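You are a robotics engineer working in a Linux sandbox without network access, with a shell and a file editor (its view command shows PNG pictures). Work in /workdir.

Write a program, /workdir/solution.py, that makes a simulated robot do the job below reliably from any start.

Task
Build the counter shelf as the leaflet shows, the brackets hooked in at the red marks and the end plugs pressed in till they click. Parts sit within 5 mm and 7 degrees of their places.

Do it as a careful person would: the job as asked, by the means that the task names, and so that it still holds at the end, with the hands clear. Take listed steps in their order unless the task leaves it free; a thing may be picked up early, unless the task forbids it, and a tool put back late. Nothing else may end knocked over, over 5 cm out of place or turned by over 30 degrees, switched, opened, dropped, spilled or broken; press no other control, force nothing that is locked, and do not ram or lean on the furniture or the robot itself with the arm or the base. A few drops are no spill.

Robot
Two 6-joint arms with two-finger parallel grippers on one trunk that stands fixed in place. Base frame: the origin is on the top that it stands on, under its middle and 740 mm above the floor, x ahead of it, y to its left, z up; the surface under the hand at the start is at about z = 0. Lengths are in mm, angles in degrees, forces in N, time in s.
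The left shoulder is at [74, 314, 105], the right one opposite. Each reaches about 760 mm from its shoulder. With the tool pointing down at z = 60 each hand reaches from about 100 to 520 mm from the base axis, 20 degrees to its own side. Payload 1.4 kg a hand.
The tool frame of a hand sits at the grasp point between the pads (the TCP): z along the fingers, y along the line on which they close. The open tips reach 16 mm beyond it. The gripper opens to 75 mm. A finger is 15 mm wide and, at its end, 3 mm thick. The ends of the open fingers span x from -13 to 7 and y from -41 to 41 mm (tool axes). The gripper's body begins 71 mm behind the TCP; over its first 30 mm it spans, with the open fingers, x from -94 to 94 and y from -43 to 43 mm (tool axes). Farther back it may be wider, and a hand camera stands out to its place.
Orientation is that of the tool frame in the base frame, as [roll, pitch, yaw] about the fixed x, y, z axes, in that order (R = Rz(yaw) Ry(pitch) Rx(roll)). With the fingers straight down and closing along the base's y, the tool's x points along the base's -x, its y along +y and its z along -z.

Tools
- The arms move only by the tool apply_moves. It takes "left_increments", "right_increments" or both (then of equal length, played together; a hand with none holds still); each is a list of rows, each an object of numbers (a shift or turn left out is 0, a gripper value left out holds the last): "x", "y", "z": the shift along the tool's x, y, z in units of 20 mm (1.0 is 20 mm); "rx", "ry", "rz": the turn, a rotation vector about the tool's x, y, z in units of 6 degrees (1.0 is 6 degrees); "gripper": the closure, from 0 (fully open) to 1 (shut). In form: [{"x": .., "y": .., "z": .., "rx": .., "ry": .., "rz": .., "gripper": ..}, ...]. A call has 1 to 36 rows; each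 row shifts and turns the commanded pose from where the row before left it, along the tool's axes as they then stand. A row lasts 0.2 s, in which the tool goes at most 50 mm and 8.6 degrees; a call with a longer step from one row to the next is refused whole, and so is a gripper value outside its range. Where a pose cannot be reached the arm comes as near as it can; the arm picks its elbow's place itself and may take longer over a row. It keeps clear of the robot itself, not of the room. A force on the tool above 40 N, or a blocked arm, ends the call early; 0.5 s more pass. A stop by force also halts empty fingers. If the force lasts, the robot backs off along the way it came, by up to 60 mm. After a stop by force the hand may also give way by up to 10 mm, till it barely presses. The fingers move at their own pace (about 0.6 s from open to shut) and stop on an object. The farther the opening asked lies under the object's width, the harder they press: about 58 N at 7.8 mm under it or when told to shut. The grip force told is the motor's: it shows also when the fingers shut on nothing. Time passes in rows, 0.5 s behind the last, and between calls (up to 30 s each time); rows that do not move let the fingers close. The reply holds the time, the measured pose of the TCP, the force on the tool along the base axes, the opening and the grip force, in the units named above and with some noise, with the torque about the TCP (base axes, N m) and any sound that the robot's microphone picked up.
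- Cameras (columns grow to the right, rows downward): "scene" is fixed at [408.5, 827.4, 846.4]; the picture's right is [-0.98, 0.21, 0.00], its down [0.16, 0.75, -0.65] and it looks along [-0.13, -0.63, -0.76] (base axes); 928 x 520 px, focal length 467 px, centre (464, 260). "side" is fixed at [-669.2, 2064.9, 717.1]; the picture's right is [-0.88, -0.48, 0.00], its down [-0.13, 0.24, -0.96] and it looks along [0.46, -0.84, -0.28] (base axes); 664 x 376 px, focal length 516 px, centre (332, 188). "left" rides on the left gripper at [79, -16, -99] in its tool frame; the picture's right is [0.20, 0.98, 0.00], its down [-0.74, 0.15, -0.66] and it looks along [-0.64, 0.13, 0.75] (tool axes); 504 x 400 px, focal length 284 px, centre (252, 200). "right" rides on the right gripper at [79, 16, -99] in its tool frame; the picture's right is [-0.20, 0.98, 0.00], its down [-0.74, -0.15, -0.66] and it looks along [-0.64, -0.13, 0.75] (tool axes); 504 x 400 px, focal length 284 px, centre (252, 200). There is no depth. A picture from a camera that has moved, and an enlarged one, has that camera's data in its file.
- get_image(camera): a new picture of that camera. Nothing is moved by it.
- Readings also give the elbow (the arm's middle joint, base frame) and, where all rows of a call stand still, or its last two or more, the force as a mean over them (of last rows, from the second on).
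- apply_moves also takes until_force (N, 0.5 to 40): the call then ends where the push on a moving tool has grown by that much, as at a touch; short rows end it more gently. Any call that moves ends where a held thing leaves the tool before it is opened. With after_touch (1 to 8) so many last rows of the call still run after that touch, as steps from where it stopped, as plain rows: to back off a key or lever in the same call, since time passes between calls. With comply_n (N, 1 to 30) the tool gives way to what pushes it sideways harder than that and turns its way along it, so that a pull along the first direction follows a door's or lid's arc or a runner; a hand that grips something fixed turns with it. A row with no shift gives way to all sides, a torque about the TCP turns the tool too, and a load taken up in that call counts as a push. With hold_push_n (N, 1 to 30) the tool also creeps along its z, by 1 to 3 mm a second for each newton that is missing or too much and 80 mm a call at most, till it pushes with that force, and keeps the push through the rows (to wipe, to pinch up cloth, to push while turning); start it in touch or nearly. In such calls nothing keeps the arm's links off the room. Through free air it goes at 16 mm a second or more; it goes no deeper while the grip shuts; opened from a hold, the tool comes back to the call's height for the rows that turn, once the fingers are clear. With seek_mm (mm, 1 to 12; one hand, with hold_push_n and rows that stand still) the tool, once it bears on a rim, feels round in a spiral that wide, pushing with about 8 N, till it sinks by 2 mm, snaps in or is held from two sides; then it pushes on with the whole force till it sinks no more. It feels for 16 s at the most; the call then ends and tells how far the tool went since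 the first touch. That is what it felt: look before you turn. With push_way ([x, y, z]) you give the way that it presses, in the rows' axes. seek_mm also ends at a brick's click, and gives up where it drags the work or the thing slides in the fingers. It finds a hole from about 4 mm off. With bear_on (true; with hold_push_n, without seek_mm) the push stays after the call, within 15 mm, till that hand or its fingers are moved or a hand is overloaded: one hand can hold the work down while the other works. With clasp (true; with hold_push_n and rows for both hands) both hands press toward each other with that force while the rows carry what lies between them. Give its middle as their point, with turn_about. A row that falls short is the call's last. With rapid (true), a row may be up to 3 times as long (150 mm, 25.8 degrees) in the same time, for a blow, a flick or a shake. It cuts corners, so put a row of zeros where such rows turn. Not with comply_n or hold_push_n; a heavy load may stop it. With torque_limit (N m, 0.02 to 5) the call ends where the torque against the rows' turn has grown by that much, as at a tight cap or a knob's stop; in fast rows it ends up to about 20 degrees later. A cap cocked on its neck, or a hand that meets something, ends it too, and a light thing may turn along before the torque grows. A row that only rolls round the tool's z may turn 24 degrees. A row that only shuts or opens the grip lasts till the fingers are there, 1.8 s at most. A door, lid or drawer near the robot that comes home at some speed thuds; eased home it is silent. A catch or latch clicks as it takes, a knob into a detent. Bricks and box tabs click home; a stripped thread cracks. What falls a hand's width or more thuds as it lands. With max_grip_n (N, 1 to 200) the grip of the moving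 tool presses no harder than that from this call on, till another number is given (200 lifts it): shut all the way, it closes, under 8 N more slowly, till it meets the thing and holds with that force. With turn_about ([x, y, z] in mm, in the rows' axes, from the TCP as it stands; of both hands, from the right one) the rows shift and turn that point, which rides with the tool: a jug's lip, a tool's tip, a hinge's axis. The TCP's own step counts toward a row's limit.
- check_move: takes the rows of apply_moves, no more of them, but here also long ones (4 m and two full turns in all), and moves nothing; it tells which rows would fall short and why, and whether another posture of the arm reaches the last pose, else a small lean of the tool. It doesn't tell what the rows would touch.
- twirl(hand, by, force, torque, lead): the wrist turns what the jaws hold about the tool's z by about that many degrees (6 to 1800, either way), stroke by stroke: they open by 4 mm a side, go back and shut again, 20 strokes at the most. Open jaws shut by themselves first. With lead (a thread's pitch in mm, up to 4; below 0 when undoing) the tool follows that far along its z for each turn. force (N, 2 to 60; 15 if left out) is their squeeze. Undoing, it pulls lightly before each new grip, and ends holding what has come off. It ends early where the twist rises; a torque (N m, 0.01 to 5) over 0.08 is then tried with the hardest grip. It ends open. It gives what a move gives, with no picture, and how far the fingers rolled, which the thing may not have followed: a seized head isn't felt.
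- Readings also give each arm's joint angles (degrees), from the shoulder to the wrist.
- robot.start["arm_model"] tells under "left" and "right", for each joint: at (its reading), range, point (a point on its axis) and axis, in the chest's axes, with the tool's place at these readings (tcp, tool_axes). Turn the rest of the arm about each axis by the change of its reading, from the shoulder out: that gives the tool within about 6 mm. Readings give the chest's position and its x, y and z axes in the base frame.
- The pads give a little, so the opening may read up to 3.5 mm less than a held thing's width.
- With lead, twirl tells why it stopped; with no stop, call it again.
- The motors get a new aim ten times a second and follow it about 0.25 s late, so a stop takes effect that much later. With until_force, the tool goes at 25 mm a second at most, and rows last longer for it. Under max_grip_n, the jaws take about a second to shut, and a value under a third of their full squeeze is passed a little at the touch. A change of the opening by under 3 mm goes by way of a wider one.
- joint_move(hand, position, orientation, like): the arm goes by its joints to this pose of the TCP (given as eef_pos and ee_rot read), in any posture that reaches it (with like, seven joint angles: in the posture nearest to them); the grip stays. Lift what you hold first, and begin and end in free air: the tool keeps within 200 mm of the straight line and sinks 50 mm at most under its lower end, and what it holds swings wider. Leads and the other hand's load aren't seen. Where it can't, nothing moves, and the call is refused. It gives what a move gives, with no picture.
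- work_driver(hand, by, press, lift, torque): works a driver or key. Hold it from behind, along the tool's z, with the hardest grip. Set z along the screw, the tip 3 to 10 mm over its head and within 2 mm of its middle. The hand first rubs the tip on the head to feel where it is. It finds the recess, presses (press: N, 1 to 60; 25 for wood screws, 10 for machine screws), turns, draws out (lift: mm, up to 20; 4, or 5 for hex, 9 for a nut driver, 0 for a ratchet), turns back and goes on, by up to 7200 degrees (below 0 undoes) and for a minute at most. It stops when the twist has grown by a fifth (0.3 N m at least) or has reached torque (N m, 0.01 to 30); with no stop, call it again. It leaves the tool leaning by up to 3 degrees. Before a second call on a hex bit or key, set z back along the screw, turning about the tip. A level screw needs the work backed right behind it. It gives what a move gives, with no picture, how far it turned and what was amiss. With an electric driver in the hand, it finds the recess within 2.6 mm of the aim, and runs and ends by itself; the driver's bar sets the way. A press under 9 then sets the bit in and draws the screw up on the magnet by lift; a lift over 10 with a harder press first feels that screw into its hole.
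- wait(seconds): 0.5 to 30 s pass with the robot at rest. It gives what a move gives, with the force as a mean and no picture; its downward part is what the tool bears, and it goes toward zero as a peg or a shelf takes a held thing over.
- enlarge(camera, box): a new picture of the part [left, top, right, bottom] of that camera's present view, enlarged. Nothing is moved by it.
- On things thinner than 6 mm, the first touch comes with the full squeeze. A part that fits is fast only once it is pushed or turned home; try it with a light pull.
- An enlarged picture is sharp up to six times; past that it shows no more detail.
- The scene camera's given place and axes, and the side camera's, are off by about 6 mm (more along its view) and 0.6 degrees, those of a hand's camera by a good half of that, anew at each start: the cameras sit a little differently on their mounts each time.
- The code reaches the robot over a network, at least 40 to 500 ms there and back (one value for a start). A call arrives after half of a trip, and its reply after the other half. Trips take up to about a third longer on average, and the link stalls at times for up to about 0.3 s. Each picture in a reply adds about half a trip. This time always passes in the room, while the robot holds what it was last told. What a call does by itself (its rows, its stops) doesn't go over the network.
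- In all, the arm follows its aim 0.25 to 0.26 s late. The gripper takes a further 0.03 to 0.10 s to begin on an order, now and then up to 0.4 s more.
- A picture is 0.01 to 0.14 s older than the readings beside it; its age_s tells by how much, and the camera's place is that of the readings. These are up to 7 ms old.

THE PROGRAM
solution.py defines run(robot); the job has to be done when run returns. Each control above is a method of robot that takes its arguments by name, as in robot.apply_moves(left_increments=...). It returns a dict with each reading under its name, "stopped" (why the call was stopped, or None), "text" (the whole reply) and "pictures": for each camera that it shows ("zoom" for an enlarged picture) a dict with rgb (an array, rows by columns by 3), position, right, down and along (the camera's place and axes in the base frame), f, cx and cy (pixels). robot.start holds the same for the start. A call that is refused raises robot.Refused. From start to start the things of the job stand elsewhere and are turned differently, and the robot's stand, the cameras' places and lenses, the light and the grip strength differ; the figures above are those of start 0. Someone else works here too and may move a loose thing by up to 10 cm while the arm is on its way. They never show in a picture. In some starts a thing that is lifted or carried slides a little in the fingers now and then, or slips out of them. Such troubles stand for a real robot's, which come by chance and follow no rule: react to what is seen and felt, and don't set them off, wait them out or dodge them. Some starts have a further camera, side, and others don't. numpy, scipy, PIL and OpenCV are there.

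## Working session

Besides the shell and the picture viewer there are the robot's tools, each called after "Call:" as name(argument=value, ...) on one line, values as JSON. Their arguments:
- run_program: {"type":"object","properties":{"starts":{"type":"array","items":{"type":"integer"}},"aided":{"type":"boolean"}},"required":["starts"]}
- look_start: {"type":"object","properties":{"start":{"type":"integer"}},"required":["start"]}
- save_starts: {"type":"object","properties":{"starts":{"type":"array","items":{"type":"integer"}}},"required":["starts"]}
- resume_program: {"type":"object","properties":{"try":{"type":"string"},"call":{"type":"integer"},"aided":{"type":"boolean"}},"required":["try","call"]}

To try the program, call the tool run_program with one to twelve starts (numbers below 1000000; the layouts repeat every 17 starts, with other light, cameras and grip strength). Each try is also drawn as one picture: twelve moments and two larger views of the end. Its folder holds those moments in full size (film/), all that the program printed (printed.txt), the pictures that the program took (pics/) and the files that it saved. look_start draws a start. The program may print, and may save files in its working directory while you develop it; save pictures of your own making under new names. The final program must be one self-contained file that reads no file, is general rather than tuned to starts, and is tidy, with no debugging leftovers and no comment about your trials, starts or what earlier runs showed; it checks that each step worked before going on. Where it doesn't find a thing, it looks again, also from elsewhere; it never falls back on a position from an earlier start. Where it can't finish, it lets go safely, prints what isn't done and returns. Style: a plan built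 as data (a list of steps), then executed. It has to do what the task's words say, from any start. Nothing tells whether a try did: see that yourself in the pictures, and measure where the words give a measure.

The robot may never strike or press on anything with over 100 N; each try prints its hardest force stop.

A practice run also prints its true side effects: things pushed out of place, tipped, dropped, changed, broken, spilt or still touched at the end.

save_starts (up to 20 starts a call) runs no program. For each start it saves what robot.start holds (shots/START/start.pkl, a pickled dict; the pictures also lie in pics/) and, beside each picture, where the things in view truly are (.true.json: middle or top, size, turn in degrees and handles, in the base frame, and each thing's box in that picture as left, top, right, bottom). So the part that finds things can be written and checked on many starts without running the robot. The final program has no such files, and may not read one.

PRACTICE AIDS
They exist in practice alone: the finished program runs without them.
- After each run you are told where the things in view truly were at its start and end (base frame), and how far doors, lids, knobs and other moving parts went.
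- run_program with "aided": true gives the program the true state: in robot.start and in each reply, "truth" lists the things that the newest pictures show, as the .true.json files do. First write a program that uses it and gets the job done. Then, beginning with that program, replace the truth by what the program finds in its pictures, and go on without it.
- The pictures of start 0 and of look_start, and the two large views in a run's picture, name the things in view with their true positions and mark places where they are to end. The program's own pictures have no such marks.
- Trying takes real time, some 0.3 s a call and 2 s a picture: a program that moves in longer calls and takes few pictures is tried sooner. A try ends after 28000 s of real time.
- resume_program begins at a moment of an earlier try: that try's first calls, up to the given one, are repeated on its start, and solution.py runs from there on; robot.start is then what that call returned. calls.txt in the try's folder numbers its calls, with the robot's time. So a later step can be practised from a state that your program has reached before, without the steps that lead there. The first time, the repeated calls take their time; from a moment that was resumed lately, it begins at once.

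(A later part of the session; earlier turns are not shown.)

```bash
cd /workdir; ls; wc -l src/*.py; ls runs | tail -20
```

```text
dev
pics
runs
shots
solution.py
src
src_026
src_030
src_031
src_032
src_033
src_033a
start0
tab.py
v
   118 src/a_math.py
   109 src/b_shapes.py
   118 src/c_parts.py
   455 src/d_vision.py
   187 src/e_arm.py
   344 src/f_motion.py
   246 src/g_world.py
   578 src/g_xsurvey.py
   354 src/h_grasps.py
   355 src/i_skills.py
   170 src/j_plinth.py
   174 src/k_plan.py
  3208 total
031_start7
031_start9
032_start17
032_start19
032_start20
032_start21
032_start22
032_start23
032_start25
032_start26
032_start31
033_start119
033_start120
033_start121
033_start122
033_start124
033_start125
033_start130
033_start132
033_start134
```

```bash
cd /workdir; cat src/j_plinth.py; cat /tmp/t.py; cat dev/t35.py
```

```text
# ---------------------------------------------------------------------------
# The plinth: both hands carry it by its sockets to where the arms can build on it
# ---------------------------------------------------------------------------

class Carriage:
    """Plans on a lattice of the plinth's places (x, y, z, yaw), and carries it."""

    AXES = (np.arange(140, 331, 6), np.arange(-192, 229, 12), np.array([0, 30, 50, 74]), np.arange(-180, 180, 7.5))

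    def __init__(self, world, plinth):
        self.world, self.plinth, self.places = world, plinth, grid(*self.AXES)
        self.holds = some(grasps("plinth"), grasps("plinth").pose[:, 2, 2] < -0.8)
        self.room = self.clearances().ravel()
        nodes = np.arange(len(self.places)).reshape([len(axis) for axis in self.AXES])
        toll = 1 + (self.places[:, 2] / 35) ** 3 + 0.2 * np.maximum(0, 14 - self.room) ** 2 + 300 * np.maximum(0, 4 - self.room)
        _, y, _, yaw = self.places.T
        crowding = np.cos(np.radians(yaw)) * (y + SOCKET_Y * np.cos(np.radians(yaw)))    # the sockets in line, and off to one side
        whim = RANDOM.normal(0, (0.01, 0.01, 0, 0.03)) if world.setbacks else np.zeros(4)
        toll += (crowding / 70) ** 2 + 2 * np.sin(self.places @ whim) ** 2
        raised = nodes[:, :, 1:]
        steps = [(raised[:-1], raised[1:], 6), (raised[:, :-1], raised[:, 1:], 12), (nodes[:, :, :-1], raised, 20),
                 (raised, np.roll(raised, 1, 3), 20)]
        a, b, length = np.hstack([[a.ravel(), b.ravel(), np.full(a.size, length)] for a, b, length in steps])
        self.graph = coo_matrix((length * (toll[a] + toll[b]), (a, b)), shape=(nodes.size, nodes.size)).tocsr()
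        self.goal = (self.strain(self.places) + 12 * np.maximum(0, 7 - self.room)).argmin()

    def clearances(self):
        """How far the plinth stays from other things, all over the lattice."""
        xs, ys, zs, yaws = self.AXES
        others = [self.world.room, *(b for b in self.world.things if b is not self.plinth), *(arm.links[0] for arm in self.world.arms)]
        cells = grid(range(-60, 541, 3), range(-405, 442, 3), 0, 1).astype(np.float32)
        underside = grid(np.linspace(-170, 170, 24), np.linspace(-85, 85, 12), 0)
        pieces = [p for p in solids(others).astype(np.float32) if (p @ cells[::23].T).max(0).min() < 60]
        room = np.empty([len(axis) for axis in self.AXES], np.float32)
        for k, z in enumerate(zs):
            cells[:, 2] = z + 1
            distance = functools.reduce(np.minimum, ((planes @ cells.T).max(0) for planes in pieces))
            for j, yaw in enumerate(yaws):
                u, v = ((grid(xs, ys)[:, None] + apply(turn(z=yaw), underside)[:, :2] + (61.5, 406.5)) // 3).astype(int).T
                room[:, :, k, j] = distance.reshape(201, -1)[u, v].min(0).reshape(len(xs), -1)
        return room

    def now(self):
        return np.r_[self.plinth.pose[:2, 3], 0, heading(self.plinth.pose)]

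    def strain(self, places):
        """How far places are from the one that suits the arms best: facing the robot, well ahead, near its middle."""
        trays = np.mean([b.middle for b in self.world.things if "tray" in b.name], 0)
        x, y, z, yaw = np.transpose(places)
        ahead = abs(x - min(trays[0] - 60, 325)) + 1.5 * np.maximum(0, 272 - x)
        return ahead + 0.25 * abs(y - trays[1] + np.clip(trays[1], -45, 45)) + 3 * abs(wrap(yaw + 90)) + 99 * z

    def path(self, nodes):
        """The plinth's poses from where it stands along nodes of the lattice, smoothed."""
        places = np.vstack([self.now(), self.now() + (0, 0, 25, 0), self.places[nodes[1:]]])
        places[:, 3] = np.unwrap(places[:, 3], period=360)
        places = np.repeat(places, 2, 0)
        for _ in range(3):
            places[1:-1] = (places[:-2] + places[1:-1] + places[2:]) / 3
        return np.array([level(*p) for p in places])

    def pairs(self, poses):
        """For the left hand's holds against the right one's: how well the two serve in all these poses."""
        left, right = arms = self.world.arms
        holds, stations = self.holds, [(T, 0, 0) for T in poses[1:-1]] + grip_stations(poses[0]) + grip_stations(poses[-1]) * (len(poses) > 1)
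        easy = [ease(arm, holds, stations, self.world.blockers(arm, [self.plinth, *arm.other.bodies])) for arm in arms]
        value = np.outer(*easy) * (np.outer(holds.pose[:, 0, 3], holds.pose[:, 0, 3]) < 0)
        for T in poses:
            p, q = (arm.posture(T @ holds.pose) for arm in arms)
            for j in np.nonzero(value.any(0))[0]:
                i, ghost = np.nonzero(value[:, j])[0], right.ghost(q[j], 55)
                value[i, j] *= left.apart(p[i], ghost, 55) > max(3, 15 - 2 * self.world.setbacks)
        return value

    def stops(self):
        """Places where the hands can change sockets: {node: (carries still needed from there, pairs of holds)}."""
        places, found = self.places, {self.goal: (0, self.pairs([level(*self.places[self.goal])]))}
        nodes = np.nonzero((places[:, 2] == 0) & (self.room > 4) & (places[:, 3] % 15 == 0) & (self.to_turn(places) > 25))[0]
        nodes = nodes[np.argsort(0.03 * abs(places[nodes, 1]) - np.minimum(self.room[nodes], 11) + self.world.setbacks * RANDOM.random(len(nodes)))]
        nodes = nodes[np.unique(np.c_[places[nodes, 3], (places[nodes, 1] + 45) // 90], axis=0, return_index=True)[1]]
        for node in sorted(nodes, key=lambda n: self.to_turn(places[n])):
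            if self.to_turn(places[node]) < self.to_turn(self.now()) - 20:
                pairs = self.pairs([level(*places[node])])
                further = [n for k, (n, other) in found.items() if (pairs * other).any() and abs(wrap(places[k, 3] - places[node, 3])) < 110]
                found[node] = (1 + min(further, default=9), pairs)
        return found

    def to_turn(self, places):
        return abs(wrap(places[..., 3] - self.places[self.goal, 3]))

    def plan(self):
        """The next carry, as a path and a grasp for each arm: to the goal, or else to a stop on the way round."""
        start, here = self.now(), self.pairs([self.plinth.pose])
        away = self.places - start
        turned = abs(wrap(away[:, 3]))
        costs, previous = dijkstra(self.graph, False, norm(np.c_[away[:, :3], 3 * turned]).argmin(), True)

        def ends():
            yield self.goal
            yield from sorted((node for node, (count, pairs) in self.stops.items() if count < 9 and (here * pairs).any()
                               and 0 < self.to_turn(self.places[node]) < self.to_turn(start) - 15),
                              key=lambda node: costs[node] + 2500 * self.stops[node][0] + 150 * max(0, 11 - self.room[node]))

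        for end in (node for node in ends() if turned[node] < 120):
            nodes = [end]
            while previous[nodes[0]] >= 0:
                nodes.insert(0, previous[nodes[0]])
            path = self.path(nodes)
            value = self.pairs(path[np.linspace(0, len(path) - 1, 4 + len(path) // 8).astype(int)])
            if value.any():
                return path, {arm: some(self.holds, k) for arm, k in zip(self.world.arms, np.unravel_index(cheapest(3 * cost_of(value.ravel()), 1)[0], value.shape))}
        raise Failed("no way to carry the plinth")

    def stands_well(self, carries):
        return self.strain(self.now()) < self.strain(self.places[self.goal]) + 22 + 8 * max(0, carries - 1)

    @staticmethod
    def between(holds):
        """The place on the table under the plinth as the hands hold it."""
        now, own = np.array([(complex(*arm.hand.pose[:2, 3]), complex(*grasp.pose[:2, 3])) for arm, grasp in holds.items()]).T
        angle = np.angle((now[0] - now[1]) / (own[0] - own[1]))
        middle = now.mean() - own.mean() * np.exp(1j * angle)
        return level(middle.real, middle.imag, 0, np.degrees(angle))

    def steer(self, T, holds, landing):
        self.world.play({arm: arm.line(T @ grasp.pose, -arm.carrying * landing, strength=2, fade=6) for arm, grasp in holds.items()}, rapid=True)
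        for arm, grasp in holds.items():
            note("carry", difference(arm.hand.pose, T @ grasp.pose), arm.force)
            arm.learn(T @ grasp.pose, 0 if landing else 0.7)

    def carry(self, path, holds):
        world, plinth = self.world, self.plinth
        for arm, grasp in holds.items():
            reach_for(Leg(arm, grasp, grasp.pose), plinth)
            shut_on(Leg(arm, grasp, grasp.pose), plinth)
        for arm in holds:
            arm.carrying = np.array([0, 0, PARTS["plinth"].weight / 2])
        try:
            world.play({arm: arm.led([arm.aim(q, arm.carrying) for q in arm.posture(path[path[:, 2, 3] > 14] @ grasp.pose)]) for arm, grasp in holds.items()})
            for _ in range(2):
                self.steer(shift(z=16) @ path[-1], holds, False)
            self.steer(shift(z=-2) @ path[-1], holds, True)
        except Failed:
            self.steer(shift(z=-2) @ self.between(holds), holds, True)
        finally:
            for arm in holds:
                arm.carrying = np.zeros(3)
            plinth.pose = self.between(holds)
            world.belief.loosen(plinth, (4, 4, 1, 0.3, 0.3, 1.5), upright_axes(plinth), keep=0)
        for arm in holds:
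            let_go(arm)
        for arm in holds:
            world.look(arm, [plinth])
        for arm in holds:
            park(arm)


def set_plinth(world, step, built):
    """Carries the plinth till it faces the robot and stands where the arms reach all of the shelf."""
    (plinth,) = world.find("plinth")
    carriage = Carriage(world, plinth)
    for carries in range(6):
        note("plinth", carriage.now(), "goal", carriage.places[carriage.goal])
        if carriage.stands_well(carries):
            built[step.name] = plinth
            return
        path, holds = carriage.plan()
        note("carry to", path[-1][:2, 3], heading(path[-1]), "z", path[:, 2, 3].max(), *[(g.pose[0, 3].round().item(), g.pose[:3, 2].round(1).tolist(), g.width.item()) for g in holds.values()])
        carriage.carry(path, holds)
exec(open('/workdir/dev/off.py').read());quiet()
W,built=ck('033_start134',0)
print(len(W.things))
W,built=ck('033_start134',0)
for b in truth_bodies(json.load(open('/workdir/shots/truth15.json'))): W.add(b.name,shift(1.5,0,0)@b.pose,(1,.3))
if not W.find('leaflet'): W.add('leaflet',level(469.8,-30.8,0,-88),(1,1))
W.set_wall();(p,)=W.find('plinth')
for here_ in ((175,-105.9,0,15.1),(158.3,-143,0,-1.5)):
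  p.pose=level(*here_);C=Carriage(W,p);here=C.pairs([p.pose]);print('\nhere',(here>0).sum())
  start=C.now();away=C.places-start;turned=abs(wrap(away[:,3]))
  t=time.process_time();costs,previous=dijkstra(C.graph,False,norm(np.c_[away[:,:3],3*turned]).argmin(),True);print('dij',time.process_time()-t)
  t=time.process_time();C.stops;print('stops',time.process_time()-t)
  for n,(c,pairs) in C.stops.items():
    if turned[n]>120: continue
    nodes=[n]
    while previous[nodes[0]]>=0: nodes.insert(0,previous[nodes[0]])
    path=C.path(nodes);t=time.process_time();ps=path[np.linspace(0,len(path)-1,4+len(path)//8).astype(int)]
    print(C.places[n],c,(pairs>0).sum(),(here*pairs>0).sum(),round(float(C.room[n])),'z',path[:,2,3].max().round(),(C.pairs(ps)>0).sum(),f'{time.process_time()-t:.2f}s')
    if n==C.goal:
        for T in ps:
            easy=[ease(a,C.holds,[(T,0,0)],W.blockers(a,[p,*a.other.bodies])) for a in W.arms]
            print('     ',T[:3,3].round(),round(heading(T)),[int((e>0).sum()) for e in easy],(C.pairs([T])>0).sum(),((here*C.pairs([T]))>0).sum())
# offline: plinth step on all layouts with perturbed truth
import sys,os,json
sys.path.insert(0,'/workdir/dev');from fake import *
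Fake.wait=lambda s,**k:s.reply()
os.makedirs(f'/tmp/p{sys.argv[1]}/start0',exist_ok=True);os.chdir(f'/tmp/p{sys.argv[1]}/start0')
g={};exec(open('/workdir/dev/h.py').read(),g);P=g['prog'];np=P.np;rng=np.random.default_rng(int(sys.argv[1]))
P.World.digest=lambda s,e,v,wanted=(),**k:list(wanted);P.World.find_fingers=lambda s,a:True
def so(leg,part,f=P.shut_on): R.w=float(leg.grasp.width);f(leg,part)
P.shut_on=so;P.View.__init__=lambda s,p,c:(P.Lens.__init__(s,p,c),setattr(s,'rgb',np.zeros((2,2,3))))[0]
for n in map(int,sys.argv[2:]):
    R=Fake(n);g['ST'].update(clock=0);W=P.World(g['Proxy'](R));P.get_ready(W);L=[]
    P.note=lambda *w:L.append(str(w[1][[0,1,3]].round().astype(int).tolist())) if w[0]=='plinth' else L.append('F') if w[0]=='FAILED' else None
    E=P.shift(*rng.normal(0,4,2))@P.turn(z=rng.normal(0,.4))
    for b in g['truth_bodies'](json.load(open(f'/workdir/shots/truth{n}.json'))): W.add(b.name,E@P.shift(*rng.normal(0,1,2))@b.pose,(1,.3))
    c=np.mean([b.middle for b in W.things if 'tray' in b.name],0);W.furnish(c[0]+255)
    if not W.find('leaflet'): W.add('leaflet',P.level(c[0]+130,c[1],0,-90),(1,1))
    t=P.time.process_time() if hasattr(P,'time') else 0
    print(n,g['_step'](W,P.PLAN[0],{}),*L,flush=True)
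```

```bash
cd /workdir; export OMP_NUM_THREADS=1; python3 /tmp/t.py 2>&1 | cut -c1-150; cat dev/off.py; grep -n "plinth\|carry to\|FAILED" runs/033_start134/log.txt | head -20 | cut -c1-200
```

```text
0

here 16
dij 0.06211529700000007
stops 0.42983074099999996
[272.   0.   0. -90.] 0 118 1 9 z 50.0 0 0.04s
      [ 175. -106.    0.] 15 [26, 23] 16 16
      [ 180. -110.   30.] 15 [25, 24] 91 11
      [ 184. -131.   30.] 7 [23, 25] 92 9
      [ 189. -152.   30.] 0 [25, 26] 108 5
      [ 196. -156.   47.] -8 [15, 23] 62 1
      [ 200. -156.   50.] -28 [7, 27] 27 0
      [ 200. -137.   50.] -39 [12, 32] 97 0
      [ 208. -132.   50.] -51 [17, 31] 140 0
      [ 222. -130.   50.] -60 [18, 31] 146 0
      [224. -93.  50.] -60 [19, 28] 224 0
      [218. -70.  37.] -60 [21, 28] 286 0
      [218. -51.  30.] -67 [20, 27] 236 0
      [218. -20.  30.] -74 [22, 23] 182 2
      [223. -12.  30.] -90 [20, 25] 142 0
      [244. -12.  30.] -90 [20, 22] 120 1
      [264. -12.  30.] -90 [18, 20] 115 0
      [272.   0.   0.] -90 [18, 19] 118 1
[200. -48.   0. -60.] 1 311 3 13 z 50.0 0 0.04s
[194. -12.   0. -60.] 1 275 3 20 z 50.0 0 0.05s
[146.  48.   0. -60.] 1 125 0 6 z 50.0 0 0.05s
[176.  36.   0. -45.] 1 186 3 15 z 50.0 0 0.05s
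[164.  48.   0. -45.] 1 18 3 15 z 50.0 0 0.05s
[152.  84.   0. -30.] 10 0 0 10 z 50.0 0 0.06s
[152. 108.   0. -15.] 10 0 0 6 z 50.0 0 0.04s

here 12
dij 0.07926467099999979
stops 0.4241267259999999
[272.   0.   0. -90.] 0 118 2 9 z 50.0 0 0.05s
      [ 158. -143.    0.] -2 [16, 18] 12 12
      [ 159. -152.   30.] 0 [21, 22] 68 6
      [ 178. -156.   30.] 0 [24, 25] 82 3
      [ 193. -156.   31.] -3 [21, 27] 90 1
      [ 200. -156.   50.] -13 [12, 22] 47 0
      [ 200. -154.   50.] -34 [7, 30] 38 0
      [ 202. -132.   50.] -44 [14, 32] 141 0
      [ 213. -132.   50.] -53 [16, 31] 152 0
      [ 224. -123.   50.] -60 [18, 31] 179 0
      [224. -81.  50.] -60 [20, 28] 195 0
      [218. -68.  33.] -60 [21, 28] 286 0
      [218. -39.  30.] -68 [20, 25] 235 0
      [218. -16.  30.] -76 [23, 23] 181 2
      [226. -12.  30.] -90 [20, 25] 129 1
      [244. -12.  30.] -90 [20, 22] 120 2
      [264. -12.  30.] -90 [18, 20] 115 0
      [272.   0.   0.] -90 [18, 19] 118 2
[ 188.  -48.    0. -120.] 1 210 1 20 z 50.0 0 0.04s
[ 176.  -12.    0. -120.] 1 209 1 20 z 50.0 0 0.05s
[200. -48.   0. -60.] 1 311 4 13 z 50.0 0 0.04s
[194. -12.   0. -60.] 1 275 4 20 z 50.0 0 0.05s
[146.  48.   0. -60.] 1 125 0 6 z 50.0 0 0.06s
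[176.  36.   0. -45.] 1 186 4 15 z 50.0 0 0.05s
[164.  48.   0. -45.] 1 18 4 15 z 50.0 0 0.05s
[152.  84.   0. -30.] 10 0 0 10 z 50.0 0 0.06s
# offline: exec this, then W,built=ck('024_start7',0)
import os;os.makedirs('/tmp/off',exist_ok=True);os.chdir('/tmp/off')
exec(open('/workdir/dev/h.py').read())
sys.path.insert(0,'/workdir/dev');from fake import Fake
def ck(run,k):
    R=Fake(int(run.split('start')[1])%17);W,built=restore(f'/workdir/runs/{run}/ck_{k}.pkl',Proxy(R))
    for a in W.arms: R.T[a.name]=a.shoulder@a.command;R.gap[a.name]=a.gap
    return W,built
def setq(a,q):
    a.linkage.angles=q-a.linkage.errors;a.linkage.displace(a.linkage.errors,0)
def hold(W,a,part,G,gap):
    part.parent=a.hand;part.local=inv(G);a.held=part;a.gap=gap;a.shut=True
    for f,s in zip(a.fingers,(-1,1)): f.local=shift(y=s*gap/2)
def blind(W):
    P=prog;R=W.robot.r
    P.World.digest=lambda s,e,v,wanted=(),**k:list(wanted);P.Fitting.miss=lambda s,k:np.zeros(3)
    def so(leg,part,f=P.shut_on): R.w=float(leg.grasp.width);f(leg,part)
    P.shut_on=so;P.View.__init__=lambda s,p,c:(P.Lens.__init__(s,p,c),setattr(s,'rgb',np.zeros((2,2,3))))[0]
def quiet(on=False): prog.note=(lambda *a:print(*map(fmt,a))) if on else (lambda *a:None)
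7:   19 c14 ===== plinth 0
23:   46 c27 try plinth [190.9 -22.0 34.3] [-0.0 -0.0 1.0] 165.48 0.81 3
24:   46 c27 try plinth [167.0 -113.7 34.3] [0.0 0.0 1.0] -14.38 0.29 0
25:   46 c27 try plinth [128.9 81.6 34.3] [0.0 0.0 1.0] -104.50 0.27 1
26:   46 c27 try plinth [185.3 -191.9 34.3] [-0.0 0.0 1.0] -88.90 0.13 0
27:   46 c27 try plinth [228.8 -95.6 34.3] [0.0 -0.0 1.0] -0.28 0.11 0
28:   46 c27 try plinth [272.1 18.8 34.3] [0.0 0.0 1.0] 8.04 0.17 0
29:   46 c27 try plinth [281.5 -86.3 34.3] [-0.0 0.0 1.0] 2.32 0.21 0
201:  148 c49 plinth [191.1 -22.1 0.0 75.5] goal [272.0 0.0 0.0 -90.0]
202:  148 c49 carry to [176.0 -108.0] 15.00 z 30.00 (120.0, [0.0, -0.2, -1.0], 37.0) (-119.0, [-0.2, 0.0, -1.0], 30.7)
245:  234 c94 plinth [175.0 -105.9 0.0 15.1] goal [272.0 0.0 0.0 -90.0]
246:  234 c94 carry to [158.0 -144.0] 0.00 z 30.00 (-118.0, [-0.3, 0.0, -0.9], 30.7) (120.0, [0.0, 0.5, -0.9], 37.0)
291:  316 c140 plinth [158.3 -143.0 0.0 -1.5] goal [272.0 0.0 0.0 -90.0]
292:  316 c140 FAILED no way to carry the plinth
293:  316 c140    why Failed [''] ['set_plinth', 'plan']
295:  318 c143   pic29 left 0.0s  MISS right tray MISS left tray MISS plinth
296:  318 c144   pic30 right 0.0s  MISS right tray MISS left tray MISS plinth
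297:  318 c144 ===== plinth 1
298:  318 c144 plinth [158.3 -143.0 0.0 -1.5] goal [272.0 0.0 0.0 -90.0]
299:  318 c144 FAILED no way to carry the plinth
```

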